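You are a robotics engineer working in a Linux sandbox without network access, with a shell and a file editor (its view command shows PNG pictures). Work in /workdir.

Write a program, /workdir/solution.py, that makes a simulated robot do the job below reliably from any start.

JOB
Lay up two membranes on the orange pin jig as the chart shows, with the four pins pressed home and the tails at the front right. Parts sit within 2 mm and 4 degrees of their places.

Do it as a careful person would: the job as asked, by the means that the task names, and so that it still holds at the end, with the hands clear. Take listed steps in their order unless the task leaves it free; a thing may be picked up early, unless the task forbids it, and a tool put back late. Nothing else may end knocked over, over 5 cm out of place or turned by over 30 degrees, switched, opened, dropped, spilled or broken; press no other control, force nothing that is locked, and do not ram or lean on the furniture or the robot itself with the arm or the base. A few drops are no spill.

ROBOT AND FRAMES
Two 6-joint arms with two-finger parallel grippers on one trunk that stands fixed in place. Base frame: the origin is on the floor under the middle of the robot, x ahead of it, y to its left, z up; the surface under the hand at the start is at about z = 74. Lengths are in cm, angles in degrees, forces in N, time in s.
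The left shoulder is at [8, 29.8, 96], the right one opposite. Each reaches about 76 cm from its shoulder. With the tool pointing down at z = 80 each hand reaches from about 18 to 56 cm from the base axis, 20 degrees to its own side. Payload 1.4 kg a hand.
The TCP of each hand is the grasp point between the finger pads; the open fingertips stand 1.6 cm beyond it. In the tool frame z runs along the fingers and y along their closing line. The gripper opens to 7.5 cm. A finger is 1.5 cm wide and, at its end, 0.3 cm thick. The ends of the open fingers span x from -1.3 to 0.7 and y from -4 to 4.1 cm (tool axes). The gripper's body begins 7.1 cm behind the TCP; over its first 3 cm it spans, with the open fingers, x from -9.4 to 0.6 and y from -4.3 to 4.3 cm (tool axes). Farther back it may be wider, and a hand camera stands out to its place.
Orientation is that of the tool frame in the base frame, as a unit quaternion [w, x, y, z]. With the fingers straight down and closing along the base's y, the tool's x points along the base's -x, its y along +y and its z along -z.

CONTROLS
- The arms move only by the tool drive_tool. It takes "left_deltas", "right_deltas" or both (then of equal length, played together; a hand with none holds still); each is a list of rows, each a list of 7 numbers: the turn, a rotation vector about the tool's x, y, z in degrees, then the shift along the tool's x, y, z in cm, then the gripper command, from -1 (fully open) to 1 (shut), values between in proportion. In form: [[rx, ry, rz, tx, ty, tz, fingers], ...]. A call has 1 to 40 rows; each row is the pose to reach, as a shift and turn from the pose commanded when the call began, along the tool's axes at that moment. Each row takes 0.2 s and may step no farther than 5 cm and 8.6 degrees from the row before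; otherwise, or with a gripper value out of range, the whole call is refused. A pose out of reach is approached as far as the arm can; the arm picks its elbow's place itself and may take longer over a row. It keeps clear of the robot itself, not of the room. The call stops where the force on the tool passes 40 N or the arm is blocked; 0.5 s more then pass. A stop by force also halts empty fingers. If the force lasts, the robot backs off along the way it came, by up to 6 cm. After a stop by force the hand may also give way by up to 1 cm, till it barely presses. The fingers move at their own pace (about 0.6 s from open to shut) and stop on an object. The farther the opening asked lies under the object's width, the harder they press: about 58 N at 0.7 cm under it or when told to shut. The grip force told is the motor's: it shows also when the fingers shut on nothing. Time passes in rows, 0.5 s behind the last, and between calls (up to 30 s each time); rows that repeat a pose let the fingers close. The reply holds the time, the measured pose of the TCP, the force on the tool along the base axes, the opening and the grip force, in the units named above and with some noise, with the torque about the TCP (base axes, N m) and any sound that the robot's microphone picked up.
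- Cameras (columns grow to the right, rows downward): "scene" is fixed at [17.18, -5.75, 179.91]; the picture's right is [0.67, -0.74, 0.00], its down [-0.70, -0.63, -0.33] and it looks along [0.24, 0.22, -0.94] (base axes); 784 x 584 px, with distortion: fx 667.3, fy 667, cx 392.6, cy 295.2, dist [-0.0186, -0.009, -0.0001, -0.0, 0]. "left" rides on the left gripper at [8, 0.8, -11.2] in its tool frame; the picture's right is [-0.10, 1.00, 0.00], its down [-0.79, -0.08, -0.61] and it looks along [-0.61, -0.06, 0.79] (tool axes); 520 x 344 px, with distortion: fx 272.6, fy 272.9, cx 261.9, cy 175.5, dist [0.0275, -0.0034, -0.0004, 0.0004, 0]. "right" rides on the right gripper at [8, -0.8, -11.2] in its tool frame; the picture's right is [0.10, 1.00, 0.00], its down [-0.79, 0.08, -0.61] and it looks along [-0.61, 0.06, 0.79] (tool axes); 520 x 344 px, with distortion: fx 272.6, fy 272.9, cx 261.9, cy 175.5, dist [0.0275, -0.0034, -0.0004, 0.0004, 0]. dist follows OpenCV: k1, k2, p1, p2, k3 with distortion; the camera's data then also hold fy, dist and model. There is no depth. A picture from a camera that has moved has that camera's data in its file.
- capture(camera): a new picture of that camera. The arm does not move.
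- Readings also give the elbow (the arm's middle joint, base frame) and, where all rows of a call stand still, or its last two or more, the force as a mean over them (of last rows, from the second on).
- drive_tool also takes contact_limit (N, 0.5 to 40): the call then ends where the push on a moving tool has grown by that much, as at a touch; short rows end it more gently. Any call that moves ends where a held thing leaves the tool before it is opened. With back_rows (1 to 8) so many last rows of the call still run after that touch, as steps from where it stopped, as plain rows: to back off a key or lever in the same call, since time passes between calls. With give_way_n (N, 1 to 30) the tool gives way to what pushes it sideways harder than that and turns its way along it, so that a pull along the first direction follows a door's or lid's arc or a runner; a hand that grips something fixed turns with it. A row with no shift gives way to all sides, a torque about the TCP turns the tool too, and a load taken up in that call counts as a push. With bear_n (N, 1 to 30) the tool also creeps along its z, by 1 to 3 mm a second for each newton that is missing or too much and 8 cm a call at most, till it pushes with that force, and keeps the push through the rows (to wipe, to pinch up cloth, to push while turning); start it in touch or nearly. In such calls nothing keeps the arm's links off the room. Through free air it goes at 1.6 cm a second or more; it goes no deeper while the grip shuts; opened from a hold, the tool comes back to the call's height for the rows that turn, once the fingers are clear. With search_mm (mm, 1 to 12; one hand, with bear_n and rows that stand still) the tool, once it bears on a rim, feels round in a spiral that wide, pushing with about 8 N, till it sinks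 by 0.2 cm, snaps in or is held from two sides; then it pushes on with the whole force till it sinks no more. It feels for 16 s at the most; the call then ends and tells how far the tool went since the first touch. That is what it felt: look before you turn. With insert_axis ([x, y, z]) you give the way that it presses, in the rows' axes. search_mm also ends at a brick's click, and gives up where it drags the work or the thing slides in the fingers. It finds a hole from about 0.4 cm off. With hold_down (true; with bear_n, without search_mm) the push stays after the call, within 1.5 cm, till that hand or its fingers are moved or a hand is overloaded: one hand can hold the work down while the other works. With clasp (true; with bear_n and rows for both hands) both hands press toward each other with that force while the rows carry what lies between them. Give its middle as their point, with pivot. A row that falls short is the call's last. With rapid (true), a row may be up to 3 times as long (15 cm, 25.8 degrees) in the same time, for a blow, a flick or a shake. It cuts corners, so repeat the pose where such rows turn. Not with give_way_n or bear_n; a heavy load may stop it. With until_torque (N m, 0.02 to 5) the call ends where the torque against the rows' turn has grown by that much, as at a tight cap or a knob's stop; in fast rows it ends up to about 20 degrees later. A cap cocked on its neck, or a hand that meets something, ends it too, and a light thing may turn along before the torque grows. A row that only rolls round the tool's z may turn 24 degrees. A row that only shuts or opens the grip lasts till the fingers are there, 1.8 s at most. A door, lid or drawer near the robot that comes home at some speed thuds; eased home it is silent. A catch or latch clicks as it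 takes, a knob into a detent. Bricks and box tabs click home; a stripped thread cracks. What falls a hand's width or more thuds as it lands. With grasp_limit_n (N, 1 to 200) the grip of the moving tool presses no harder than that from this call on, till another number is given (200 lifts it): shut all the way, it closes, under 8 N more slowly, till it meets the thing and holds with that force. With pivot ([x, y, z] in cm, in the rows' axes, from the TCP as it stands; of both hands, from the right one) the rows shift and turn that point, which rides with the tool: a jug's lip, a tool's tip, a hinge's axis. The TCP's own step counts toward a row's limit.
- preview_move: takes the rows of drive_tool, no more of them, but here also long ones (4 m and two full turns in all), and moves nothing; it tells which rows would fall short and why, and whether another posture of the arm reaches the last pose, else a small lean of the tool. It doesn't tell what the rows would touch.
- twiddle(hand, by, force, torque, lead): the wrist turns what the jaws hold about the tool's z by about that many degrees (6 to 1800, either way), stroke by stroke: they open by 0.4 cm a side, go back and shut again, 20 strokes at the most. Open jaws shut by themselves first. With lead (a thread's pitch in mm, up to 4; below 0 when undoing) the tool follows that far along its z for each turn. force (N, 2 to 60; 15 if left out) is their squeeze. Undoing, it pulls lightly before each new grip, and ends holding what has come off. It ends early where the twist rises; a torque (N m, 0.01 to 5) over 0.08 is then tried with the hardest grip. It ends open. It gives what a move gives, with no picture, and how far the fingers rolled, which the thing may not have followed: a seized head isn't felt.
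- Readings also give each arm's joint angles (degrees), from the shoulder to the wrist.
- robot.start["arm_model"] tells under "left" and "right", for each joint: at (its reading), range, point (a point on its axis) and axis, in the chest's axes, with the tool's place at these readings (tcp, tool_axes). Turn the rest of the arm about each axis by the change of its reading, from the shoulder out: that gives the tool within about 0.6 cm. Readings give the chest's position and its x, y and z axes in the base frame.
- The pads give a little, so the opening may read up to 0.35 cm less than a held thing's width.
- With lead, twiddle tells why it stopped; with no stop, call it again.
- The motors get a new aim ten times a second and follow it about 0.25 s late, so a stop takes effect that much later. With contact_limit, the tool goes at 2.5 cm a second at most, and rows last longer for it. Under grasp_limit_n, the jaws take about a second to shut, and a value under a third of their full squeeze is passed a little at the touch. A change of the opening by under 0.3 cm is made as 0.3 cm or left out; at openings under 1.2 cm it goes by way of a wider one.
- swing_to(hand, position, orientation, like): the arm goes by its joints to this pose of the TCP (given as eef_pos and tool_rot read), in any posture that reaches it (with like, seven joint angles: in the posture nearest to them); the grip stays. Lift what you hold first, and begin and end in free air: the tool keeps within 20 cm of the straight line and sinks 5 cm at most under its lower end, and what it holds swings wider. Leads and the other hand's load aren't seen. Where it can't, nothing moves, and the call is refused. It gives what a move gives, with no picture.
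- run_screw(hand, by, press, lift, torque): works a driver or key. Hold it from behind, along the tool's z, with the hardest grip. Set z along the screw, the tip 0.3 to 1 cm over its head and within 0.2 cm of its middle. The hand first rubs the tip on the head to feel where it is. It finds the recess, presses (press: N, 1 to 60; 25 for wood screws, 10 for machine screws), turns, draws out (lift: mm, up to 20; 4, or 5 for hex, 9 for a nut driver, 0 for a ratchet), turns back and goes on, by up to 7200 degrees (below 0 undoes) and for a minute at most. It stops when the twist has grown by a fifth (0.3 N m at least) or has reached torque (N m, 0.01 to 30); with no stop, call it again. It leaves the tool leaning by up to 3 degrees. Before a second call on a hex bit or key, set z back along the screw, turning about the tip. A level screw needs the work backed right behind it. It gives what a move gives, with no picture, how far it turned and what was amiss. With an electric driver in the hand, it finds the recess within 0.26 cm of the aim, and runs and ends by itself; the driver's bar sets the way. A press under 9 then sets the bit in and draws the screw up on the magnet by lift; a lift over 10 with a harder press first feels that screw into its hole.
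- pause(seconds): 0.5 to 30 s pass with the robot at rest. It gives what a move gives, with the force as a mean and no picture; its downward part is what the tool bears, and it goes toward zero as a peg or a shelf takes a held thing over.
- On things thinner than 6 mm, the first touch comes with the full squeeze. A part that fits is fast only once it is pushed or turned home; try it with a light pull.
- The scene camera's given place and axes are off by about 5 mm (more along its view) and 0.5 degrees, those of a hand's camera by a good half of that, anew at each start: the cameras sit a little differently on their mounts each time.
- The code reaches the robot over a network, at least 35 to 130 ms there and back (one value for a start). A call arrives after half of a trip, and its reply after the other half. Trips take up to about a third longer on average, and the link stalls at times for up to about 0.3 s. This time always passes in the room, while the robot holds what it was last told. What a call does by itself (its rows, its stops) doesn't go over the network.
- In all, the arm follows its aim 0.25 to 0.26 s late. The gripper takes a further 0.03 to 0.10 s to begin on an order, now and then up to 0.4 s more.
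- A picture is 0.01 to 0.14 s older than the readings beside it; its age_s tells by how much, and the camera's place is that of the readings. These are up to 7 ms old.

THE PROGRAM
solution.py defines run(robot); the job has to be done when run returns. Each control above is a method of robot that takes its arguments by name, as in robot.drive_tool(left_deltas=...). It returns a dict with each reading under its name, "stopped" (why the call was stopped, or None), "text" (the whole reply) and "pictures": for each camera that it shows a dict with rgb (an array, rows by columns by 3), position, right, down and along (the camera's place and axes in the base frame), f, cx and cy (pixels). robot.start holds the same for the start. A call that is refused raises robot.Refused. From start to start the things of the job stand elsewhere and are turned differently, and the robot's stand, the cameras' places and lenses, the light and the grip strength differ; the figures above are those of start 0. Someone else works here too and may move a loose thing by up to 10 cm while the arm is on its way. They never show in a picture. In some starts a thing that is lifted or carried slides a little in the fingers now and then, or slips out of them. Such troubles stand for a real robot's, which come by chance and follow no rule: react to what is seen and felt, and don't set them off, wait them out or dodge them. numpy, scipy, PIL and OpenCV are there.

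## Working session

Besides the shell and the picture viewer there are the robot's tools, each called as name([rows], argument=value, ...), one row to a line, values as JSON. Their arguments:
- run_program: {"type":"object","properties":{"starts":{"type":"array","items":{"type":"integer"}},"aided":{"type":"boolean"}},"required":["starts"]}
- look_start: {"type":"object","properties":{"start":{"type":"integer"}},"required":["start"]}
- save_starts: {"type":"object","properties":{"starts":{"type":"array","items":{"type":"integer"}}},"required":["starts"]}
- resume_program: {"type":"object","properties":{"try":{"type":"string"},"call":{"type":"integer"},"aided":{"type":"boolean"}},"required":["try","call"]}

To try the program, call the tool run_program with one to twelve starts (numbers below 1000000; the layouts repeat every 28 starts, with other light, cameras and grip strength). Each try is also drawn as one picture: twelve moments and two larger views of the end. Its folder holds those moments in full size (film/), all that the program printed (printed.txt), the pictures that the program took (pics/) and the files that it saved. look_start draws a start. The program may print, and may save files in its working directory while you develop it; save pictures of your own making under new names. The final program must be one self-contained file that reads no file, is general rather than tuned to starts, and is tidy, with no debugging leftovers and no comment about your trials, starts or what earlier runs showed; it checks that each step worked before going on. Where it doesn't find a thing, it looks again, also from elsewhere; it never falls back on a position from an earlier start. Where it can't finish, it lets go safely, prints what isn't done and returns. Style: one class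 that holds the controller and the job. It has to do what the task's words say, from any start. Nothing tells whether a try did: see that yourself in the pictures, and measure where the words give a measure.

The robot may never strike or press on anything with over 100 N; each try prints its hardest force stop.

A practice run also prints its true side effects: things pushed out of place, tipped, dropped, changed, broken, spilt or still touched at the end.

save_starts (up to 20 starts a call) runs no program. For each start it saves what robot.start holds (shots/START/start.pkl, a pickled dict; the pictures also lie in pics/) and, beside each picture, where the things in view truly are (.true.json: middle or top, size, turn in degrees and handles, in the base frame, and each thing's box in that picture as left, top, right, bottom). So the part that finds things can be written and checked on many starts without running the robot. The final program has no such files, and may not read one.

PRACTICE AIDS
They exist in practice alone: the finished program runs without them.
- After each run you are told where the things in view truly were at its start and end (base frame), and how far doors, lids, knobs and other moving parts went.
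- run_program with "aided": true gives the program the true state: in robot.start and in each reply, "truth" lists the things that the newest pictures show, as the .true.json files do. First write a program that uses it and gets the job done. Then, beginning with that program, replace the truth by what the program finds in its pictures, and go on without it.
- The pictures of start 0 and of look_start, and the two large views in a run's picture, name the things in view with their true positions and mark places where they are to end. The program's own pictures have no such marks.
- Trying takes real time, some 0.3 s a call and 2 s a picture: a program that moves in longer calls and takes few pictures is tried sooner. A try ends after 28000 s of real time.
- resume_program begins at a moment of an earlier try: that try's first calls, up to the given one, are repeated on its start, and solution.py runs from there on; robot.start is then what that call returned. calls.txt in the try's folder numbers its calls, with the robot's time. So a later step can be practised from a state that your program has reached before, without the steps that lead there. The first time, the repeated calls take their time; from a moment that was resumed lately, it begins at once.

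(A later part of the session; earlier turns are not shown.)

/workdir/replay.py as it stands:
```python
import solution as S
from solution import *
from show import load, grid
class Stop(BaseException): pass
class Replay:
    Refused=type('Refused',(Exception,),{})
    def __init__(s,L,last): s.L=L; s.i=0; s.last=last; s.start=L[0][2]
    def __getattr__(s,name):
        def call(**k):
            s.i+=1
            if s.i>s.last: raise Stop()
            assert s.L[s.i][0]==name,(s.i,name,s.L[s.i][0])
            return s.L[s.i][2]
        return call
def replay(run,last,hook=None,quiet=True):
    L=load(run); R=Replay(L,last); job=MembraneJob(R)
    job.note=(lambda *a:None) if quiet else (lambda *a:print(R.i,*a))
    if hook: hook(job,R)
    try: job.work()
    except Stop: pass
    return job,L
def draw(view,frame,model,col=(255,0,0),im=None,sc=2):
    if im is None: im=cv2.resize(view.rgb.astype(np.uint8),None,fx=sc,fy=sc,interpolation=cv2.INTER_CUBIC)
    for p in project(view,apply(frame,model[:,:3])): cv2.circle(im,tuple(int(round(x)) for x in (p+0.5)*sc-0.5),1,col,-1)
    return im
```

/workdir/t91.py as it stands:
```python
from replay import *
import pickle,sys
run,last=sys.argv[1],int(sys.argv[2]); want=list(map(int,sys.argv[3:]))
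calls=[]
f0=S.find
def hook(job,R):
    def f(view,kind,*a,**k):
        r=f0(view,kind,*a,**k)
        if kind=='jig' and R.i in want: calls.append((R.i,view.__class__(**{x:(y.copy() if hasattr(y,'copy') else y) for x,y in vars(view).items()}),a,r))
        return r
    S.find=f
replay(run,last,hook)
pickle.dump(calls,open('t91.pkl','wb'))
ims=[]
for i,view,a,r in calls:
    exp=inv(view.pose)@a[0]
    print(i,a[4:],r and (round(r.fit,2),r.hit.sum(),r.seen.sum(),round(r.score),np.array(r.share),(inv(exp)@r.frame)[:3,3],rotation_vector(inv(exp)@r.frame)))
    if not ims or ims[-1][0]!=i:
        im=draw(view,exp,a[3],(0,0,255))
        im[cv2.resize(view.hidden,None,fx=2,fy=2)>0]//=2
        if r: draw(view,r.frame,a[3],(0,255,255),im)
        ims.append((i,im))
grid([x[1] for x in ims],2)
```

run_program(starts=[179,1065,1000,1048,1066,1029,1005,1026,1052,1050,1049,1064], aided=true)

```text
start 179: the program ran to its end; ended at 424 s after 327 calls; force stops 0; side effects: none; picture: runs/068_start179/film.png
truly, at the start (base frame, cm): pin jig middle [43.5, 14.0, 74.6], turned -90.0 degrees; clear keypad film middle [28.2, 40.8, 76.0], turned -81.0 degrees; green keypad film middle [37.1, 42.3, 76.0], turned -81.0 degrees; white spacer film middle [45.7, 45.6, 76.0], turned -81.0 degrees; white spacer film middle [32.5, -10.6, 76.0], turned -116.0 degrees; clear keypad film middle [39.8, -16.3, 76.0], turned -116.0 degrees; green keypad film middle [47.9, -20.2, 76.0], turned -116.0 degrees; register pin middle [26.6, 23.0, 75.7], turned -90.0 degrees; register pin middle [26.6, 19.6, 75.7], turned -90.0 degrees; register pin middle [26.6, 16.2, 75.7], turned -90.0 degrees; register pin middle [26.6, 12.8, 75.7], turned -90.0 degrees;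 pin block middle [26.6, 17.9, 74.6], turned -90.0 degrees; film rest middle [40.6, -14.6, 75.0], turned -116.0 degrees; film rest middle [36.8, 44.2, 75.0], turned -81.0 degrees; lay-up chart middle [71.2, 22.9, 87.3], turned -92.0 degrees
truly, at the end (base frame, cm): pin jig middle [43.7, 14.0, 74.6], turned -90.0 degrees; clear keypad film middle [47.9, 13.3, 75.4], turned -90.0 degrees; green keypad film middle [47.8, 13.3, 75.2], turned -90.0 degrees; white spacer film middle [47.8, 15.2, 75.3], turned -90.0 degrees; white spacer film middle [39.5, 15.3, 75.3], turned -90.0 degrees; clear keypad film middle [39.5, 13.4, 75.4], turned -90.0 degrees; green keypad film middle [39.5, 13.3, 75.2], turned -90.0 degrees; register pin middle [40.8, 23.1, 75.7], turned -97.0 degrees; register pin middle [40.8, 7.3, 75.7], turned -67.0 degrees; register pin middle [49.2, 23.1, 75.7], turned -34.0 degrees; register pin middle [49.1, 7.3, 75.7], turned -46.0 degrees; film rest middle [36.8, 44.2, 75.0], turned -81.0 degrees; pin block middle [26.6, 18.1, 74.6], turned -90.0 degrees; film rest middle [40.6, -14.6, 75.0], turned -116.0 degrees
truly, parts that move: door lever turns from 0 (shut) to 40 (open) degrees: -0 at the start, -0 to -0 on the way, -0 at the end

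start 1065: the program ran to its end; ended at 382 s after 302 calls; force stops 0; side effects: none; picture: runs/068_start1065/film.png
truly, at the start (base frame, cm): pin jig middle [53.5, -1.0, 74.6], turned -90.0 degrees; clear keypad film middle [38.1, 28.1, 76.0], turned -82.0 degrees; green keypad film middle [47.0, 29.4, 76.0], turned -82.0 degrees; white spacer film middle [55.7, 32.5, 76.0], turned -82.0 degrees; white spacer film middle [41.7, -27.5, 76.0], turned -99.0 degrees; clear keypad film middle [50.3, -30.9, 76.0], turned -99.0 degrees; green keypad film middle [59.1, -32.4, 76.0], turned -99.0 degrees; register pin middle [37.2, 6.4, 75.7], turned -95.0 degrees; register pin middle [37.0, 3.0, 75.7], turned -95.0 degrees; register pin middle [36.7, -0.4, 75.7], turned -95.0 degrees; register pin middle [36.4, -3.8, 75.7], turned -95.0 degrees; pin block middle [36.8, 1.3, 74.6], turned -95.0 degrees; film rest middle [46.8, 31.3, 75.0], turned -82.0 degrees; film rest middle [50.6, -29.0, 75.0], turned -99.0 degrees
truly, at the end (base frame, cm): pin jig middle [54.9, -0.5, 74.6], turned -87.0 degrees; clear keypad film middle [59.1, -1.0, 75.4], turned -88.0 degrees; green keypad film middle [59.1, -1.0, 75.2], turned -88.0 degrees; white spacer film middle [59.0, 0.8, 75.3], turned -87.0 degrees; white spacer film middle [50.6, 0.5, 75.3], turned -87.0 degrees; clear keypad film middle [50.7, -1.4, 75.4], turned -87.0 degrees; green keypad film middle [50.7, -1.4, 75.2], turned -87.0 degrees; register pin middle [60.0, 8.8, 75.7], turned -107.0 degrees; register pin middle [51.6, 8.5, 75.7], turned -106.0 degrees; register pin middle [52.3, -7.3, 75.7], turned -68.0 degrees; register pin middle [60.7, -7.0, 75.7], turned -68.0 degrees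; door lever middle [13.9, 67.2, 102.1], turned to -0.0 degrees (shut 0.0, open 40.0); film rest middle [46.8, 31.3, 75.0], turned -82.0 degrees; film rest middle [47.7, -29.0, 75.0], turned -100.0 degrees
truly, parts that move: door lever turns from 0 (shut) to 40 (open) degrees: -0 at the start, -0 to -0 on the way, -0 at the end; door turns from 0 (shut) to 100 (open) degrees: 0 at the start, 0 to 0 on the way, 0 at the end

start 1000: the program ran to its end; ended at 343 s after 275 calls; force stops 0; side effects: none; picture: runs/068_start1000/film.png
truly, at the start (base frame, cm): pin jig middle [46.9, 6.0, 74.6], turned -76.0 degrees; clear keypad film middle [35.6, 36.1, 76.0], turned -100.0 degrees; green keypad film middle [44.4, 34.6, 76.0], turned -100.0 degrees; white spacer film middle [53.6, 34.9, 76.0], turned -100.0 degrees; white spacer film middle [35.6, -26.2, 76.0], turned -76.0 degrees; clear keypad film middle [44.8, -25.8, 76.0], turned -76.0 degrees; green keypad film middle [53.6, -23.7, 76.0], turned -76.0 degrees; register pin middle [30.1, 16.9, 75.7], turned -104.0 degrees; register pin middle [29.2, 13.6, 75.7], turned -104.0 degrees; register pin middle [28.4, 10.3, 75.7], turned -104.0 degrees; register pin middle [27.6, 7.0, 75.7], turned -104.0 degrees; film rest middle [44.4, -24.0, 75.0], turned -76.0 degrees; pin block middle [28.8, 11.9, 74.6], turned -104.0 degrees; film rest middle [44.8, 36.5, 75.0], turned -100.0 degrees
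truly, at the end (base frame, cm): pin jig middle [47.0, 5.9, 74.6], turned -76.0 degrees; clear keypad film middle [51.3, 6.2, 75.4], turned -76.0 degrees; green keypad film middle [51.3, 6.2, 75.2], turned -76.0 degrees; white spacer film middle [50.8, 8.1, 75.3], turned -76.0 degrees; white spacer film middle [42.7, 6.0, 75.3], turned -76.0 degrees; clear keypad film middle [43.1, 4.2, 75.4], turned -76.0 degrees; green keypad film middle [43.2, 4.2, 75.2], turned -76.0 degrees; register pin middle [50.2, 16.0, 75.7], turned -91.0 degrees; register pin middle [54.0, 0.7, 75.7], turned -82.0 degrees; register pin middle [42.0, 14.0, 75.7], turned -70.0 degrees; register pin middle [45.8, -1.3, 75.7], turned -79.0 degrees; film rest middle [44.8, 36.5, 75.0], turned -100.0 degrees; film rest middle [44.4, -24.0, 75.0], turned -76.0 degrees; pin block middle [28.8, 11.9, 74.6], turned -105.0 degrees

start 1048: the program ran to its end; ended at 351 s after 283 calls; force stops 0; side effects: none; picture: runs/068_start1048/film.png
truly, at the start (base frame, cm): pin jig middle [48.5, 4.0, 74.6], turned -90.0 degrees; clear keypad film middle [32.8, 30.9, 76.0], turned -91.0 degrees; green keypad film middle [41.8, 30.8, 76.0], turned -91.0 degrees; white spacer film middle [50.8, 32.6, 76.0], turned -91.0 degrees; white spacer film middle [34.7, -25.1, 76.0], turned -100.0 degrees; clear keypad film middle [43.3, -28.5, 76.0], turned -100.0 degrees; green keypad film middle [52.1, -30.1, 76.0], turned -100.0 degrees; register pin middle [31.5, 7.1, 75.7], turned -94.0 degrees; register pin middle [31.3, 3.7, 75.7], turned -94.0 degrees; register pin middle [31.1, 0.3, 75.7], turned -94.0 degrees; register pin middle [30.9, -3.1, 75.7], turned -94.0 degrees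; pin block middle [31.2, 2.0, 74.6], turned -94.0 degrees; film rest middle [43.6, -26.7, 75.0], turned -100.0 degrees; film rest middle [41.8, 32.7, 75.0], turned -91.0 degrees; lay-up chart middle [71.3, 14.8, 87.3], turned -87.0 degrees
truly, at the end (base frame, cm): pin jig middle [48.5, 4.0, 74.6], turned -90.0 degrees; clear keypad film middle [52.7, 3.3, 75.4], turned -90.0 degrees; green keypad film middle [52.7, 3.3, 75.2], turned -90.0 degrees; white spacer film middle [52.8, 5.2, 75.3], turned -90.0 degrees; white spacer film middle [44.3, 5.2, 75.3], turned -90.0 degrees; clear keypad film middle [44.3, 3.3, 75.4], turned -90.0 degrees; green keypad film middle [44.3, 3.2, 75.2], turned -90.0 degrees; register pin middle [54.0, 13.1, 75.7], turned -86.0 degrees; register pin middle [54.0, -2.7, 75.7], turned -82.0 degrees; register pin middle [45.6, 13.1, 75.7], turned -112.0 degrees; register pin middle [45.6, -2.7, 75.7], turned -63.0 degrees; film rest middle [41.8, 32.7, 75.0], turned -91.0 degrees; film rest middle [43.6, -26.7, 75.0], turned -100.0 degrees

start 1066: the program ran to its end; ended at 931 s after 702 calls; force stops 0; side effects: none; picture: runs/068_start1066/film.png
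truly, at the start (base frame, cm): pin jig middle [52.9, 2.2, 74.6], turned 103.0 degrees; clear keypad film middle [37.5, 29.6, 76.0], turned -83.0 degrees; green keypad film middle [46.4, 30.6, 76.0], turned -83.0 degrees; white spacer film middle [55.2, 33.6, 76.0], turned -83.0 degrees; white spacer film middle [33.4, -27.0, 76.0], turned -83.0 degrees; clear keypad film middle [42.6, -27.8, 76.0], turned -83.0 degrees; green keypad film middle [51.5, -26.7, 76.0], turned -83.0 degrees; register pin middle [32.2, 10.4, 75.7], turned -82.0 degrees; register pin middle [32.7, 7.1, 75.7], turned -82.0 degrees; register pin middle [33.2, 3.7, 75.7], turned -82.0 degrees; register pin middle [36.8, -9.1, 75.5], turned -173.0 degrees; film rest middle [42.3, -25.9, 75.0], turned -83.0 degrees; pin block middle [32.9, 5.4, 74.6], turned -82.0 degrees; film rest middle [46.2, 32.5, 75.0], turned -83.0 degrees
truly, at the end (base frame, cm): pin jig middle [50.3, 2.5, 74.6], turned -87.0 degrees; clear keypad film middle [54.6, 2.0, 75.4], turned -88.0 degrees; green keypad film middle [54.5, 2.0, 75.2], turned -87.0 degrees; white spacer film middle [54.4, 3.9, 75.3], turned -87.0 degrees; white spacer film middle [46.0, 3.5, 75.3], turned -87.0 degrees; clear keypad film middle [46.1, 1.6, 75.4], turned -88.0 degrees; green keypad film middle [46.2, 1.6, 75.2], turned -87.0 degrees; register pin middle [47.0, 11.5, 75.7], turned 99.0 degrees; register pin middle [56.1, -3.9, 75.7], turned 54.0 degrees; register pin middle [55.4, 11.8, 75.7], turned 108.0 degrees; register pin middle [47.7, -4.3, 75.7], turned 21.0 degrees; film rest middle [46.3, 32.5, 75.0], turned -83.0 degrees; film rest middle [42.3, -25.9, 75.0], turned -83.0 degrees

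start 1029: the program ran to its end; ended at 442 s after 325 calls; force stops 0; side effects: none; picture: runs/068_start1029/film.png
truly, at the start (base frame, cm): pin jig middle [53.5, 19.0, 74.6], turned -90.0 degrees; clear keypad film middle [43.9, 47.8, 76.0], turned -73.0 degrees; green keypad film middle [52.6, 50.4, 76.0], turned -73.0 degrees; white spacer film middle [60.7, 54.8, 76.0], turned -73.0 degrees; white spacer film middle [48.7, -11.5, 76.0], turned -94.0 degrees; clear keypad film middle [57.5, -14.1, 76.0], turned -94.0 degrees; green keypad film middle [66.5, -14.8, 76.0], turned -94.0 degrees; register pin middle [38.1, 15.4, 75.7], turned -86.0 degrees; register pin middle [38.3, 12.0, 75.7], turned -86.0 degrees; register pin middle [38.5, 8.6, 75.7], turned -86.0 degrees; register pin middle [38.8, 5.2, 75.7], turned -86.0 degrees; pin block middle [38.4, 10.3, 74.6], turned -86.0 degrees; film rest middle [52.0, 52.2, 75.0], turned -73.0 degrees
truly, at the end (base frame, cm): pin jig middle [51.7, 16.2, 74.6], turned -88.0 degrees; clear keypad film middle [56.0, 15.7, 75.4], turned -88.0 degrees; green keypad film middle [56.0, 15.6, 75.2], turned -88.0 degrees; white spacer film middle [55.9, 17.6, 75.3], turned -88.0 degrees; white spacer film middle [47.5, 17.4, 75.3], turned -88.0 degrees; clear keypad film middle [47.6, 15.5, 75.4], turned -88.0 degrees; green keypad film middle [47.6, 15.4, 75.2], turned -88.0 degrees; register pin middle [57.5, 9.7, 75.7], turned -92.0 degrees; register pin middle [57.0, 25.5, 75.7], turned -88.0 degrees; register pin middle [48.6, 25.2, 75.7], turned -83.0 degrees; register pin middle [49.0, 9.5, 75.7], turned -99.0 degrees; film rest middle [49.6, 51.0, 75.0], turned -73.0 degrees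; pin block middle [38.4, 10.6, 74.6], turned -86.0 degrees
truly, parts that move: door lever turns from 0 (shut) to 40 (open) degrees: -0 at the start, -0 to -0 on the way, -0 at the end

start 1005: the program ran to its end; ended at 637 s after 494 calls; force stops 0; side effects: none; picture: runs/068_start1005/film.png
truly, at the start (base frame, cm): pin jig middle [47.1, 5.0, 74.6], turned 92.0 degrees; clear keypad film middle [34.7, 33.6, 76.0], turned -89.0 degrees; green keypad film middle [43.7, 33.7, 76.0], turned -89.0 degrees; white spacer film middle [52.7, 35.7, 76.0], turned -89.0 degrees; white spacer film middle [35.6, -22.4, 76.0], turned -82.0 degrees; clear keypad film middle [44.8, -23.0, 76.0], turned -82.0 degrees; green keypad film middle [53.7, -21.7, 76.0], turned -82.0 degrees; register pin middle [34.0, 9.5, 75.5], turned -38.0 degrees; register pin middle [33.2, 0.4, 75.7], turned -86.0 degrees; register pin middle [33.4, -3.0, 75.7], turned -86.0 degrees; register pin middle [33.7, -6.4, 75.7], turned -86.0 degrees; pin block middle [33.3, -1.3, 74.6], turned -86.0 degrees; film rest middle [43.7, 35.6, 75.0], turned -89.0 degrees; film rest middle [44.6, -21.1, 75.0], turned -82.0 degrees
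truly, at the end (base frame, cm): pin jig middle [47.0, 5.4, 74.6], turned -92.0 degrees; clear keypad film middle [51.2, 4.5, 75.4], turned -92.0 degrees; green keypad film middle [51.2, 4.6, 75.2], turned -92.0 degrees; white spacer film middle [51.2, 6.4, 75.3], turned -92.0 degrees; white spacer film middle [42.8, 6.8, 75.3], turned -92.0 degrees; clear keypad film middle [42.7, 4.9, 75.4], turned -92.0 degrees; green keypad film middle [42.7, 4.9, 75.2], turned -92.0 degrees; register pin middle [43.8, -1.1, 75.7], turned 152.0 degrees; register pin middle [52.3, -1.5, 75.7], turned 67.0 degrees; register pin middle [44.5, 14.6, 75.7], turned 104.0 degrees; register pin middle [52.9, 14.3, 75.7], turned 112.0 degrees; film rest middle [43.7, 35.6, 75.0], turned -89.0 degrees; film rest middle [44.6, -21.1, 75.0], turned -82.0 degrees

start 1026: the program ran to its end; ended at 327 s after 270 calls; force stops 0; side effects: none; picture: runs/068_start1026/film.png
truly, at the start (base frame, cm): pin jig middle [43.5, 14.0, 74.6], turned -90.0 degrees; clear keypad film middle [34.4, 41.6, 76.0], turned -74.0 degrees; green keypad film middle [43.1, 44.0, 76.0], turned -74.0 degrees; white spacer film middle [51.2, 48.3, 76.0], turned -74.0 degrees; white spacer film middle [37.2, -11.0, 76.0], turned -102.0 degrees; clear keypad film middle [45.6, -14.8, 76.0], turned -102.0 degrees; green keypad film middle [54.4, -16.8, 76.0], turned -102.0 degrees; register pin middle [30.4, 18.9, 75.7], turned -102.0 degrees; register pin middle [29.7, 15.6, 75.7], turned -102.0 degrees; register pin middle [29.0, 12.2, 75.7], turned -102.0 degrees; register pin middle [28.3, 8.9, 75.7], turned -102.0 degrees; pin block middle [29.4, 13.9, 74.6], turned -102.0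 degrees; film rest middle [42.5, 45.9, 75.0], turned -74.0 degrees; film rest middle [46.0, -13.0, 75.0], turned -102.0 degrees; lay-up chart middle [70.5, 21.7, 87.3], turned -90.0 degrees
truly, at the end (base frame, cm): pin jig middle [43.5, 14.0, 74.6], turned -90.0 degrees; clear keypad film middle [47.8, 13.4, 75.4], turned -90.0 degrees; green keypad film middle [47.8, 13.4, 75.2], turned -90.0 degrees; white spacer film middle [47.8, 15.2, 75.3], turned -90.0 degrees; white spacer film middle [39.3, 15.2, 75.3], turned -90.0 degrees; clear keypad film middle [39.4, 13.4, 75.4], turned -90.0 degrees; green keypad film middle [39.4, 13.3, 75.2], turned -90.0 degrees; register pin middle [49.0, 23.1, 75.7], turned -86.0 degrees; register pin middle [49.0, 7.3, 75.7], turned -97.0 degrees; register pin middle [40.6, 23.1, 75.7], turned -57.0 degrees; register pin middle [40.7, 7.4, 75.7], turned -75.0 degrees; film rest middle [42.5, 45.9, 75.0], turned -74.0 degrees; digital scale tare button middle [51.2, -75.5, 97.9], slid to -0.0 (shut 0.0, open 0.2); pin block middle [29.3, 14.0, 74.6], turned -102.0 degrees; digital scale middle [59.8, -70.0, 96.9], turned -90.0 degrees; door lever middle [3.9, 82.2, 102.1], turned to -0.0 degrees (shut 0.0, open 40.0)
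truly, parts that move: door lever turns from 0 (shut) to 40 (open) degrees: -0 at the start, -0 to -0 on the way, -0 at the end; digital scale tare button slides from 0 (shut) to 2 (open) mm: -0 at the start, -0 to -0 on the way, -0 at the end

start 1052: the program ran to its end; ended at 356 s after 284 calls; force stops 0; side effects: none; picture: runs/068_start1052/film.png
truly, at the start (base frame, cm): pin jig middle [38.5, 9.0, 74.6], turned -90.0 degrees; clear keypad film middle [21.9, 37.1, 76.0], turned -96.0 degrees; green keypad film middle [30.9, 36.2, 76.0], turned -96.0 degrees; white spacer film middle [40.0, 37.2, 76.0], turned -96.0 degrees; white spacer film middle [24.1, -20.8, 76.0], turned -71.0 degrees; clear keypad film middle [33.2, -19.7, 76.0], turned -71.0 degrees; green keypad film middle [41.7, -16.8, 76.0], turned -71.0 degrees; register pin middle [22.2, 14.7, 75.7], turned -85.0 degrees; register pin middle [22.5, 11.3, 75.7], turned -85.0 degrees; register pin middle [22.8, 7.9, 75.7], turned -85.0 degrees; register pin middle [23.1, 4.5, 75.7], turned -85.0 degrees; film rest middle [32.6, -17.9, 75.0], turned -71.0 degrees; pin block middle [22.7, 9.6, 74.6], turned -85.0 degrees; film rest middle [31.1, 38.1, 75.0], turned -96.0 degrees; lay-up chart middle [60.8, 15.3, 87.3], turned -90.0 degrees
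truly, at the end (base frame, cm): pin jig middle [38.5, 9.0, 74.6], turned -90.0 degrees; clear keypad film middle [21.9, 37.1, 76.0], turned -96.0 degrees; green keypad film middle [30.9, 36.2, 76.0], turned -96.0 degrees; white spacer film middle [40.0, 37.2, 76.0], turned -96.0 degrees; white spacer film middle [24.1, -20.8, 76.0], turned -71.0 degrees; clear keypad film middle [33.2, -19.7, 76.0], turned -71.0 degrees; green keypad film middle [41.7, -16.8, 76.0], turned -71.0 degrees; register pin middle [39.2, 11.6, 76.8], turned -134.0 degrees; film rest middle [31.1, 38.1, 75.0], turned -96.0 degrees; film rest middle [32.6, -17.9, 75.0], turned -71.0 degrees; pin block middle [35.8, 13.5, 75.8], turned -41.0 degrees; digital scale middle [54.8, -75.0, 96.9], turned -90.0 degrees
Stopped: a pin could not be set
Not done: pins to press home: 3; green films to lay: 2; white films to lay: 2; clear films to lay: 2

start 1050: the program ran to its end; ended at 332 s after 268 calls; force stops 0; side effects: none; picture: runs/068_start1050/film.png
truly, at the start (base frame, cm): pin jig middle [43.5, 19.0, 74.6], turned -90.0 degrees; clear keypad film middle [35.3, 51.2, 76.0], turned -123.0 degrees; green keypad film middle [42.9, 46.3, 76.0], turned -123.0 degrees; white spacer film middle [51.5, 43.0, 76.0], turned -123.0 degrees; white spacer film middle [35.7, -6.4, 76.0], turned -102.0 degrees; clear keypad film middle [44.1, -10.1, 76.0], turned -102.0 degrees; green keypad film middle [52.9, -11.9, 76.0], turned -102.0 degrees; register pin middle [30.8, 29.1, 75.7], turned -98.0 degrees; register pin middle [30.3, 25.8, 75.7], turned -98.0 degrees; register pin middle [29.8, 22.4, 75.7], turned -98.0 degrees; register pin middle [29.3, 19.0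, 75.7], turned -98.0 degrees; film rest middle [44.5, -8.2, 75.0], turned -102.0 degrees; pin block middle [30.0, 24.1, 74.6], turned -98.0 degrees; film rest middle [43.9, 47.9, 75.0], turned -123.0 degrees; door lever middle [3.9, 87.2, 102.1], turned to -0.0 degrees (shut 0.0, open 40.0)
truly, at the end (base frame, cm): pin jig middle [43.5, 19.0, 74.6], turned -90.0 degrees; clear keypad film middle [47.7, 18.3, 75.4], turned -90.0 degrees; green keypad film middle [47.7, 18.3, 75.2], turned -90.0 degrees; white spacer film middle [39.4, 20.2, 75.3], turned -90.0 degrees; white spacer film middle [47.7, 20.2, 75.3], turned -90.0 degrees; clear keypad film middle [39.4, 18.3, 75.4], turned -90.0 degrees; green keypad film middle [39.3, 18.3, 75.2], turned -90.0 degrees; register pin middle [49.0, 12.3, 75.7], turned -120.0 degrees; register pin middle [40.6, 28.1, 75.7], turned -65.0 degrees; register pin middle [40.6, 12.3, 75.7], turned -78.0 degrees; film rest middle [43.9, 47.9, 75.0], turned -123.0 degrees; pin block middle [29.9, 23.9, 74.6], turned -98.0 degrees; digital scale tare button middle [51.2, -70.5, 97.9], slid to -0.0 (shut 0.0, open 0.2); digital scale middle [59.8, -65.0, 96.9], turned -90.0 degrees; top tool chest drawer middle [51.5, -80.0, 86.3], slid to 0.0 (shut 0.0, open 37.5)
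truly, parts that move: door lever turns from 0 (shut) to 40 (open) degrees: -0 at the start, -0 to -0 on the way, -0 at the end; top tool chest drawer slides from 0 (shut) to 375 (open) mm: 0 at the start, 0 to 0 on the way, 0 at the end; digital scale tare button slides from 0 (shut) to 2 (open) mm: -0 at the start, -0 to -0 on the way, -0 at the end

start 1049: the program ran to its end; ended at 369 s after 273 calls; force stops 0; side effects: none; picture: runs/068_start1049/film.png
truly, at the start (base frame, cm): pin jig middle [48.5, 4.0, 74.6], turned -90.0 degrees; clear keypad film middle [39.0, 32.7, 76.0], turned -75.0 degrees; green keypad film middle [47.7, 35.0, 76.0], turned -75.0 degrees; white spacer film middle [55.9, 39.2, 76.0], turned -75.0 degrees; white spacer film middle [35.2, -30.6, 76.0], turned -71.0 degrees; clear keypad film middle [44.4, -29.5, 76.0], turned -71.0 degrees; green keypad film middle [52.9, -26.6, 76.0], turned -71.0 degrees; register pin middle [32.8, 11.4, 75.7], turned -82.0 degrees; register pin middle [33.3, 8.1, 75.7], turned -82.0 degrees; register pin middle [33.8, 4.7, 75.7], turned -82.0 degrees; register pin middle [34.2, 1.4, 75.7], turned -82.0 degrees; film rest middle [43.7, -27.7, 75.0], turned -71.0 degrees; pin block middle [33.5, 6.4, 74.6], turned -82.0 degrees; film rest middle [47.2, 36.9, 75.0], turned -75.0 degrees
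truly, at the end (base frame, cm): pin jig middle [48.6, 3.9, 74.6], turned -90.0 degrees; clear keypad film middle [52.8, 3.3, 75.4], turned -90.0 degrees; green keypad film middle [52.9, 3.2, 75.2], turned -90.0 degrees; white spacer film middle [52.9, 5.1, 75.3], turned -90.0 degrees; white spacer film middle [44.5, 5.1, 75.3], turned -90.0 degrees; clear keypad film middle [44.5, 3.2, 75.4], turned -90.0 degrees; green keypad film middle [44.5, 3.2, 75.2], turned -90.0 degrees; register pin middle [45.7, 13.0, 75.7], turned -117.0 degrees; register pin middle [54.1, 13.0, 75.7], turned -108.0 degrees; register pin middle [54.2, -2.8, 75.7], turned -117.0 degrees; register pin middle [45.8, -2.8, 75.7], turned -68.0 degrees; door lever middle [8.9, 72.2, 102.1], turned to -0.0 degrees (shut 0.0, open 40.0); film rest middle [47.2, 36.9, 75.0], turned -75.0 degrees; film rest middle [43.7, -27.7, 75.0], turned -71.0 degrees
truly, parts that move: door lever turns from 0 (shut) to 40 (open) degrees: -0 at the start, -0 to -0 on the way, -0 at the end

start 1064: the program ran to its end; ended at 503 s after 387 calls; force stops 0; side effects: none; picture: runs/068_start1064/film.png
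truly, at the start (base frame, cm): pin jig middle [48.5, 19.0, 74.6], turned -90.0 degrees; clear keypad film middle [38.9, 49.0, 76.0], turned -115.0 degrees; green keypad film middle [47.1, 45.2, 76.0], turned -115.0 degrees; white spacer film middle [56.0, 43.1, 76.0], turned -115.0 degrees; white spacer film middle [39.4, -14.5, 76.0], turned -80.0 degrees; clear keypad film middle [48.6, -14.8, 76.0], turned -80.0 degrees; green keypad film middle [57.5, -13.2, 76.0], turned -80.0 degrees; register pin middle [31.4, 26.9, 75.7], turned -90.0 degrees; register pin middle [31.4, 23.5, 75.7], turned -90.0 degrees; register pin middle [31.4, 20.1, 75.7], turned -90.0 degrees; register pin middle [31.4, 16.7, 75.7], turned -90.0 degrees; pin block middle [31.4, 21.8, 74.6], turned -90.0 degrees; film rest middle [47.9, 46.9, 75.0], turned -115.0 degrees; film rest middle [48.3, -12.9, 75.0], turned -80.0 degrees; digital scale middle [64.8, -65.0, 96.9], turned -90.0 degrees
truly, at the end (base frame, cm): pin jig middle [44.7, 16.0, 74.6], turned -89.0 degrees; clear keypad film middle [48.9, 15.3, 75.4], turned -89.0 degrees; green keypad film middle [49.0, 15.4, 75.2], turned -89.0 degrees; white spacer film middle [48.9, 17.2, 75.3], turned -89.0 degrees; white spacer film middle [40.5, 17.1, 75.3], turned -89.0 degrees; clear keypad film middle [40.5, 15.3, 75.4], turned -89.0 degrees; green keypad film middle [40.6, 15.3, 75.2], turned -89.0 degrees; register pin middle [50.1, 25.2, 75.7], turned -84.0 degrees; register pin middle [50.3, 9.3, 75.7], turned 36.0 degrees; register pin middle [41.7, 25.0, 75.7], turned -83.0 degrees; register pin middle [41.9, 9.2, 75.7], turned -101.0 degrees; film rest middle [47.9, 46.9, 75.0], turned -115.0 degrees; pin block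 middle [31.4, 22.1, 74.6], turned -90.0 degrees; digital scale tare button middle [56.2, -70.5, 97.9], slid to -0.0 (shut 0.0, open 0.2); digital scale middle [64.8, -65.0, 96.9], turned -90.0 degrees
truly, parts that move: door lever turns from 0 (shut) to 40 (open) degrees: -0 at the start, -0 to -0 on the way, -0 at the end; digital scale tare button slides from 0 (shut) to 2 (open) mm: -0 at the start, -0 to -0 on the way, -0 at the end
```

```bash
cd /workdir; python3 chk.py 64 | cut -c1-260
```

```text
(no output)
```

```bash
cd /workdir; python3 chk.py 68 | cut -c1-200; cut -c1-190 runs/068_start1052/out.txt | sed -n '9,75p'; grep -c "pressed True" runs/068_start1050/out.txt
```

```text
068_start179 325 cpu 73 pecks 9 plans 7 
068_start1000 273 cpu 62 pecks 8 plans 6 
068_start1005 492 cpu 63 pecks 5 plans 6 42:empty 104:examine-pin
068_start1026 268 cpu 50 pecks 5 plans 6 
068_start1029 323 cpu 66 pecks 4 plans 6 105:ease-rest 138:ease-rest 153:ease-rest 164:ease-jig 305:mf
068_start1048 281 cpu 46 pecks 8 plans 7 135:slipped-green
068_start1049 271 cpu 63 pecks 5 plans 6 
068_start1050 266 cpu 43 pecks 5 plans 6 
068_start1052 282 cpu 54 pecks 4 plans 0 49:mf 52:mf 54:mf 61:mf 63:mf 65:mf 96:nosnap 128:nosnap 150:empty 157:examine-pin 161:examine-pin 172:empty 179:examine-pin 183:examine-pin 188:oor 190:oor 19
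068_start1064 385 cpu 67 pecks 5 plans 6 52:slipped-pin 57:examine-fallen 57:lying 84:examine-fallen 84:lying 206:ease-rest 219:ease-jig
068_start1065 300 cpu 71 pecks 8 plans 6 117:ease-rest
068_start1066 700 cpu 119 pecks 32 plans 6 91:empty 128:examine-pin 188:nosnap 244:nosnap 288:nosnap 439:oor 440:oor
5 measure right jig fit 1.00 n 422 [1. 1. 1. 0.] tilt 3.4 d [ 0.11 -0.97 -0.43] moved [-0.  0. -0.] 0.0 at [38.5   9.01 75.2 ] -90
8 measure left jig fit 1.00 n 382 [1. 1. 1. 0.] tilt 1.6 d [-0.19  0.22  0.09] moved [-0. -0.  0.] 0.0 at [38.5   9.01 75.2 ] -90
8 pin plan 0 block left 10 -1.7 0.8
10 measure left block fit 0.94 n 102 [0.99 0.74 0.   0.  ] tilt 0.8 d [ 0.    0.   -0.21] moved [ 0.43 -0.66  0.  ] -0.3 at [22.25  9.19 75.2 ] -85
12 measure left block fit 0.94 n 80 [0.97 0.88 0.   0.  ] tilt 1.4 d [0.   0.   0.08] moved [-0.1   0.14  0.  ] 0.1 at [22.38  9.3  75.2 ] -85
14 measure left block fit 0.78 n 61 [0.96 0.38 0.   0.  ] tilt 0.6 d [0.  0.  0.1] moved [-0.03  0.02  0.  ] 0.3 at [22.4   9.33 75.2 ] -85
14 approached 2 0.05 0.04 [0.04 0.21 0.2 ] False [-0.3, -0.4, 2.7]
16 measure left block fit 0.95 n 61 [1.   0.57 0.   0.  ] tilt 1.4 d [ 0.    0.   -0.07] moved [-0.04  0.04  0.  ] -0.1 at [22.44  9.37 75.2 ] -85
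16 pin [0.22 0.03 3.02] [-0.16  0.02 -0.99] 0.65
20 measure left jig fit 0.99 n 271 [0.98 1.   0.98 0.  ] tilt 2.4 d [0.   0.   0.11] moved [-0.14 -0.07  0.  ] -0.0 at [38.43  9.15 75.2 ] -90
22 measure left jig fit 1.00 n 254 [1. 1. 1. 0.] tilt 0.1 d [ 0.   -0.    0.02] moved [ 0.07 -0.02  0.  ] -0.2 at [38.41  9.08 75.2 ] -90
24 measure left jig fit 1.00 n 252 [1. 1. 1. 0.] tilt 0.1 d [-0.    0.   -0.02] moved [-0.06  0.04  0.  ] 0.1 at [38.45  9.14 75.2 ] -90
26 measure left jig fit 1.00 n 243 [1. 1. 1. 0.] tilt 0.1 d [0.   0.   0.01] moved [-0.03 -0.01  0.  ] -0.0 at [38.44  9.17 75.2 ] -90
26 over bush [0. 0.] [-0.02 -0.06  0.27]
28 measure left jig fit 1.00 n 239 [1.   0.99 1.   0.  ] tilt 0.1 d [0.   0.   0.03] moved [-0.11  0.07  0.  ] 0.2 at [38.51  9.28 75.2 ] -90
28 pecked [ 0.   -0.02 -0.16] [-1.3, -1.1, 3.7]
   # 29 drive_tool ['the left tool went since the first touch: [0.0, 0.0, -0.61]', 'heard: snap', 'stopped in row 10 (left hand): it sank and bears again, or is held from two sides; the comm
30 measure left jig fit 0.99 n 234 [1.   1.   0.91 0.  ] tilt 0.0 d [0.   0.   0.02] moved [ 0.07 -0.09  0.  ] -0.1 at [38.42  9.21 75.2 ] -90
30 pressed True [ 0.01 -0.02 -0.93]
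32 pin plan 1 block left 10 5.1 0.8
35 measure left block fit 0.94 n 61 [1.   0.69 0.   0.  ] tilt 1.0 d [ 0.    0.   -0.35] moved [ 0.08 -0.01  0.  ] -0.3 at [22.44  9.29 75.2 ] -85
37 measure left block fit 0.97 n 63 [1.   0.83 0.   0.  ] tilt 0.6 d [0.   0.   0.15] moved [-0.02 -0.11  0.  ] -0.0 at [22.33  9.31 75.2 ] -85
39 measure left block fit 0.86 n 50 [0.89 0.75 0.   0.  ] tilt 6.4 d [0.   0.   0.02] moved [-0.25  0.35  0.  ] 0.5 at [22.65  9.59 75.2 ] -85
41 measure left block fit 0.83 n 48 [0.91 0.54 0.   0.  ] tilt 5.0 d [0.   0.   0.17] moved [0.12 0.23 0.  ] 0.2 at [22.89  9.49 75.2 ] -85
43 measure left block fit 0.86 n 50 [0.91 0.67 0.   0.  ] tilt 0.9 d [ 0.   -0.   -0.04] moved [-0.06  0.02  0.  ] -0.1 at [22.91  9.55 75.2 ] -85
43 approached 4 0.05 0.02 [ 0.49 -0.35 -0.21] False [-3.2, 2.0, 2.1]
45 measure left block fit 0.87 n 52 [0.92 0.56 0.   0.  ] tilt 1.8 d [0. 0. 0.] moved [ 0.08 -0.    0.  ] 0.2 at [22.91  9.48 75.2 ] -84
45 pin [0.22 0.06 3.14] [-0.17  0.01 -0.99] 0.65
49 measure failed by tilt left jig 0.7 13.314590606476624
52 measure failed by tilt left jig 0.8121387283236994 13.395163143786357
54 measure failed by tilt left jig 0.8397626112759644 13.488705730598753
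56 set down [39.68 10.42 76.27] [ 0. -0.  1.] [-2.6, 1.3, 7.8] [0.07, -0.02, -0.04]
61 measure failed by tilt left jig 0.8459657701711492 13.37597814786806
63 measure failed by tilt left jig 0.8442437923250564 13.576990302399425
65 measure failed by tilt left jig 0.8861111111111111 13.496710184067021
67 survey jig (np.float64(0.82), np.float64(0.98), array([38.51,  9.01, 75.58]), -90.22307672076484)
67 pin plan 1 pin left 10 0 0.0
69 measure left jig fit 0.92 n 319 [1.   0.86 0.98 0.  ] tilt 1.6 d [-0.15  0.25  0.12] moved [ 0. -0.  0.] -0.0 at [38.51  9.01 75.2 ] -90
69 measure pin 0.43 [40.82  9.04 75.2 ] 0
71 measure left jig fit 0.90 n 276 [1.   0.84 0.99 0.  ] tilt 0.3 d [ 0.    0.   -0.02] moved [-0.05  0.04  0.  ] 0.1 at [38.54  9.06 75.2 ] -90
71 measure pin 0.45 [40.74  9.1  75.2 ] 0
73 measure left jig fit 0.90 n 262 [1.   0.82 1.   0.  ] tilt 0.2 d [ 0.    0.   -0.01] moved [ 0.13 -0.09  0.  ] -0.2 at [38.46  8.93 75.2 ] -90
73 measure pin 0.52 [40.39  9.27 75.2 ] 0
73 approached 2 0.10 0.09 [ 0.13 -0.16 -0.27] False [1.5, -0.5, 0.8]
74 pin [0.18 0.05 3.18] [-0.18 -0.   -0.98] 0.65
78 measure left jig fit 1.00 n 130 [1. 1. 1. 0.] tilt 0.1 d [ 0.    0.   -0.07] moved [-0.1   0.05  0.  ] 0.0 at [38.51  9.03 75.2 ] -90
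80 measure left jig fit 1.00 n 141 [1. 1. 1. 0.] tilt 0.2 d [0.   0.   0.02] moved [-0.12  0.12  0.  ] 0.1 at [38.63  9.14 75.2 ] -90
82 measure left jig fit 0.97 n 139 [1.   0.93 1.   0.  ] tilt 0.1 d [ 0.  0. -0.] moved [ 0.07 -0.03  0.  ] 0.1 at [38.6   9.07 75.2 ] -90
84 measure left jig fit 0.97 n 139 [1.   0.93 1.   0.  ] tilt 0.1 d [ 0. -0. -0.] moved [-0.   -0.01  0.  ] -0.0 at [38.6   9.08 75.2 ] -90
86 measure left jig fit 0.95 n 142 [1.   0.89 1.   0.  ] tilt 0.1 d [0. 0. 0.] moved [ 0.04 -0.02  0.  ] -0.0 at [38.58  9.04 75.2 ] -90
88 measure left jig fit 0.99 n 138 [1.   0.97 1.   0.  ] tilt 0.1 d [0.   0.   0.02] moved [ 0.02 -0.02  0.  ] -0.2 at [38.56  9.02 75.2 ] -90
90 measure left jig fit 0.95 n 142 [1.  0.9 1.  0. ] tilt 0.2 d [ 0.    0.   -0.03] moved [ 0.06 -0.02  0.  ] 0.0 at [38.54  8.95 75.2 ] -90
90 over bush [0. 0.] [-0.08 -0.    0.2 ]
92 measure left jig fit 0.95 n 139 [1.   0.89 1.   0.  ] tilt 0.0 d [0.   0.   0.03] moved [-0.01 -0.04  0.  ] 0.0 at [38.5   8.97 75.2 ] -90
92 pecked [-0.08 -0.01 -0.13] [-1.6, 0.8, 1.1]
94 measure left jig fit 0.95 n 139 [1.   0.89 1.   0.  ] tilt 0.1 d [ 0.    0.   -0.12] moved [0.05 0.03 0.  ] -0.1 at [38.52  8.91 75.2 ] -90
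94 pecked [-0.15 -0.13 -0.74] [5.8, -5.1, -4.5]
   # 95 drive_tool ['the left tool went since the first touch: [0.03, -0.01, -0.02]']
96 measure left jig fit 0.94 n 133 [1.   0.89 1.   0.  ] tilt 0.3 d [0.   0.   0.23] moved [-0.03 -0.09  0.  ] 0.0 at [38.44  8.94 75.2 ] -90
96 pressed False [-0.04  0.08 -1.22]
100 measure left jig fit 0.90 n 300 [1.   0.83 0.97 0.  ] tilt 0.1 d [ 0.    0.   -0.06] moved [-0.06  0.04  0.  ] -0.1 at [38.47  9.   75.2 ] -90
102 measure left jig fit 0.87 n 290 [1.   0.78 0.99 0.  ] tilt 0.1 d [ 0.  0. -0.] moved [-0.1   0.07  0.  ] 0.2 at [38.55  9.1  75.2 ] -90
104 set down [39.79 10.33 75.1 ] [0. 0. 1.] [2.5, -0.6, 7.8] [0.06, 0.01, -0.04]
109 measure left jig fit 0.90 n 339 [1.   0.82 0.99 0.  ] tilt 0.1 d [-0.    0.   -0.07] moved [ 0.18 -0.08  0.  ] -0.1 at [38.47  8.92 75.2 ] -90
109 pin plan 1 pin left 10 0 -0.5
111 measure left jig fit 0.92 n 302 [1.   0.86 0.97 0.  ] tilt 0.1 d [0.   0.   0.06] moved [-0.2  0.1  0. ] 0.2 at [38.56  9.11 75.2 ] -90
111 measure pin 0.35 [40.22  9.45 75.2 ] 0
4
```

View /workdir/runs/068_start1052/film.png

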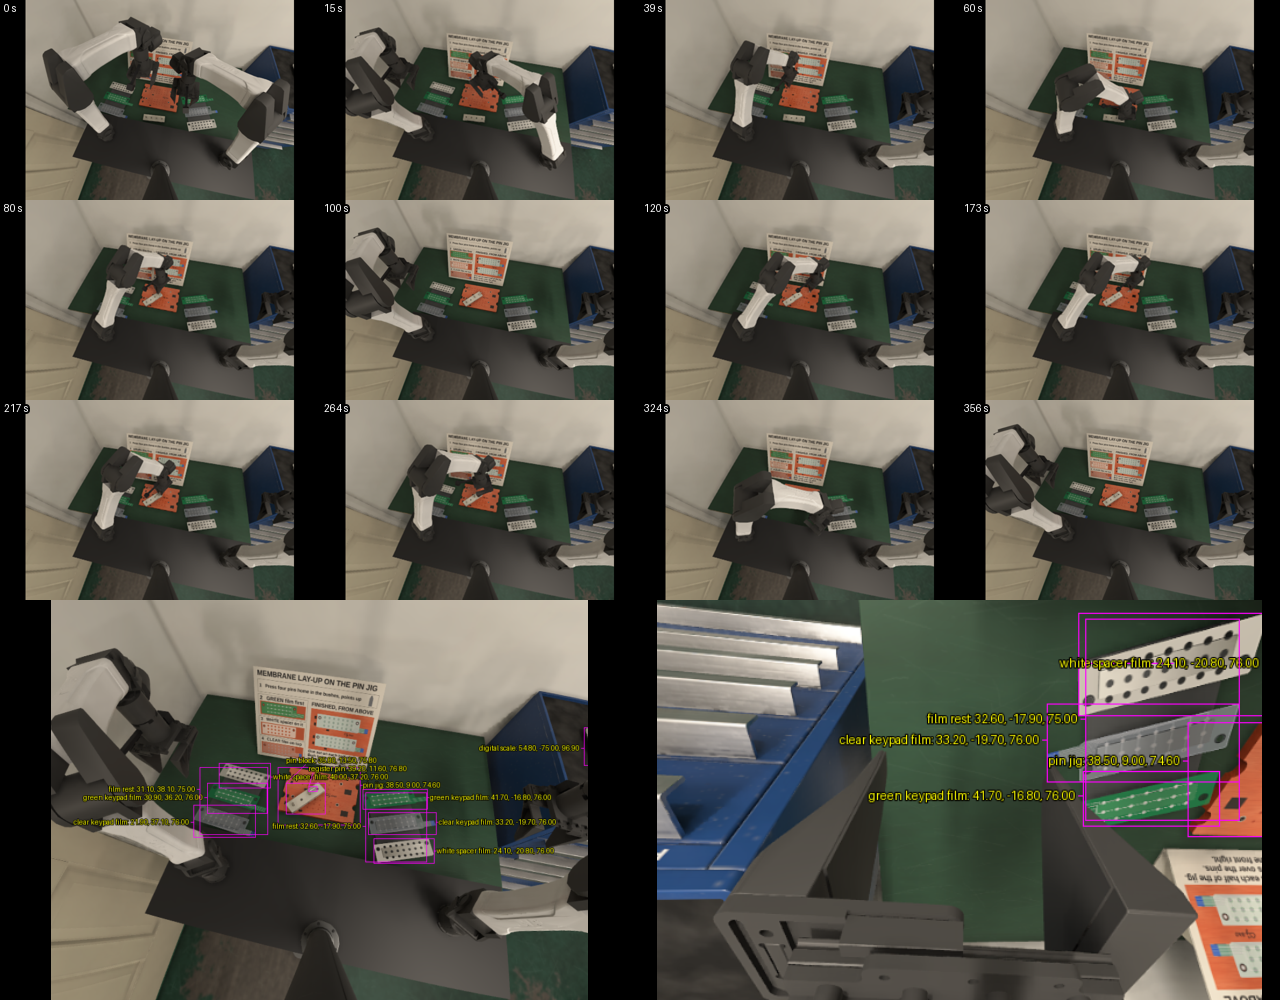

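```bash
cd /workdir; sed -i "s/kind=='jig' and R.i in want/kind==sys.argv[3] and R.i in want/; s/want=list(map(int,sys.argv\[3:\]))/want=list(map(int,sys.argv[4:]))/" t91.py; python3 t91.py 68_1052 50 block 35 37 39 41 43 45; python3 - <<'E'
import cv2
im=cv2.imread('pics/a.png'); cv2.imwrite('pics/a.png',cv2.resize(im,None,fx=.75,fy=.75,interpolation=cv2.INTER_AREA))
E
grep -hE "^[0-9]+ measure (left|right) block" runs/05[5-9]*/out.txt runs/06*/out.txt | sed -E 's/.* n ([0-9]+) .*tilt ([0-9.]+) .*/\1 \2/' | python3 -c "
import sys,numpy as np
A=np.loadtxt(sys.stdin)
for lo,hi in((0,50),(50,60),(60,70),(70,85),(85,200)):
    t=A[(A[:,0]>=lo)&(A[:,0]<hi),1]; print(lo,hi,len(t),np.percentile(t,[50,90,99,100]).round(1) if len(t) else '')"
```

```text
35 (0, False, True) (np.float64(0.94), np.int64(61), np.int64(65), 54, array([1.  , 0.69, 0.  , 0.  ]), array([ 0.02, -0.16,  0.39]), array([-0.97,  0.39, -0.29]))
37 (0, True, True) (np.float64(0.97), np.int64(63), np.int64(65), 58, array([1.  , 0.83, 0.  , 0.  ]), array([ 0.  , -0.15, -0.18]), array([-0.54, -0.34, -0.01]))
39 (0, True, True) (np.float64(0.81), np.int64(47), np.int64(58), 26, array([0.93, 0.33, 0.  , 0.  ]), array([-0.25,  0.09, -0.09]), array([-0.24, -1.46,  0.56]))
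39 (5, True, True) (np.float64(0.86), np.int64(50), np.int64(58), 32, array([0.89, 0.75, 0.  , 0.  ]), array([-0.23,  0.13, -0.11]), array([-6.4 , -0.64,  0.48]))
41 (0, True, True) (np.float64(0.78), np.int64(46), np.int64(59), 28, array([0.89, 0.33, 0.  , 0.  ]), array([ 0.08,  0.01, -0.13]), array([-0.63, -0.58,  0.25]))
41 (5, True, True) (np.float64(0.83), np.int64(48), np.int64(58), 33, array([0.91, 0.54, 0.  , 0.  ]), array([ 0.11,  0.03, -0.15]), array([-5.02,  0.18,  0.18]))
43 (0, True, True) (np.float64(0.86), np.int64(50), np.int64(58), 38, array([0.91, 0.67, 0.  , 0.  ]), array([-0.07,  0.05,  0.05]), array([ 0.85,  0.09, -0.14]))
45 (0, True, True) (np.float64(0.83), np.int64(50), np.int64(60), 35, array([0.88, 0.5 , 0.  , 0.  ]), array([ 0.12, -0.08,  0.01]), array([ 0.06, -0.19,  0.22]))
45 (5, True, True) (np.float64(0.87), np.int64(52), np.int64(60), 40, array([0.92, 0.56, 0.  , 0.  ]), array([ 0.09, -0.07, -0.03]), array([-1.81, -0.31,  0.21]))
0 50 11 [0.4 3.  4.8 5. ]
50 60 47 [0.6 2.3 7.2 7.9]
60 70 93 [0.5 1.4 2.2 3.3]
70 85 136 [0.5 1.4 2.8 3.7]
85 200 1249 [0.4 1.2 2.6 5.9]
```

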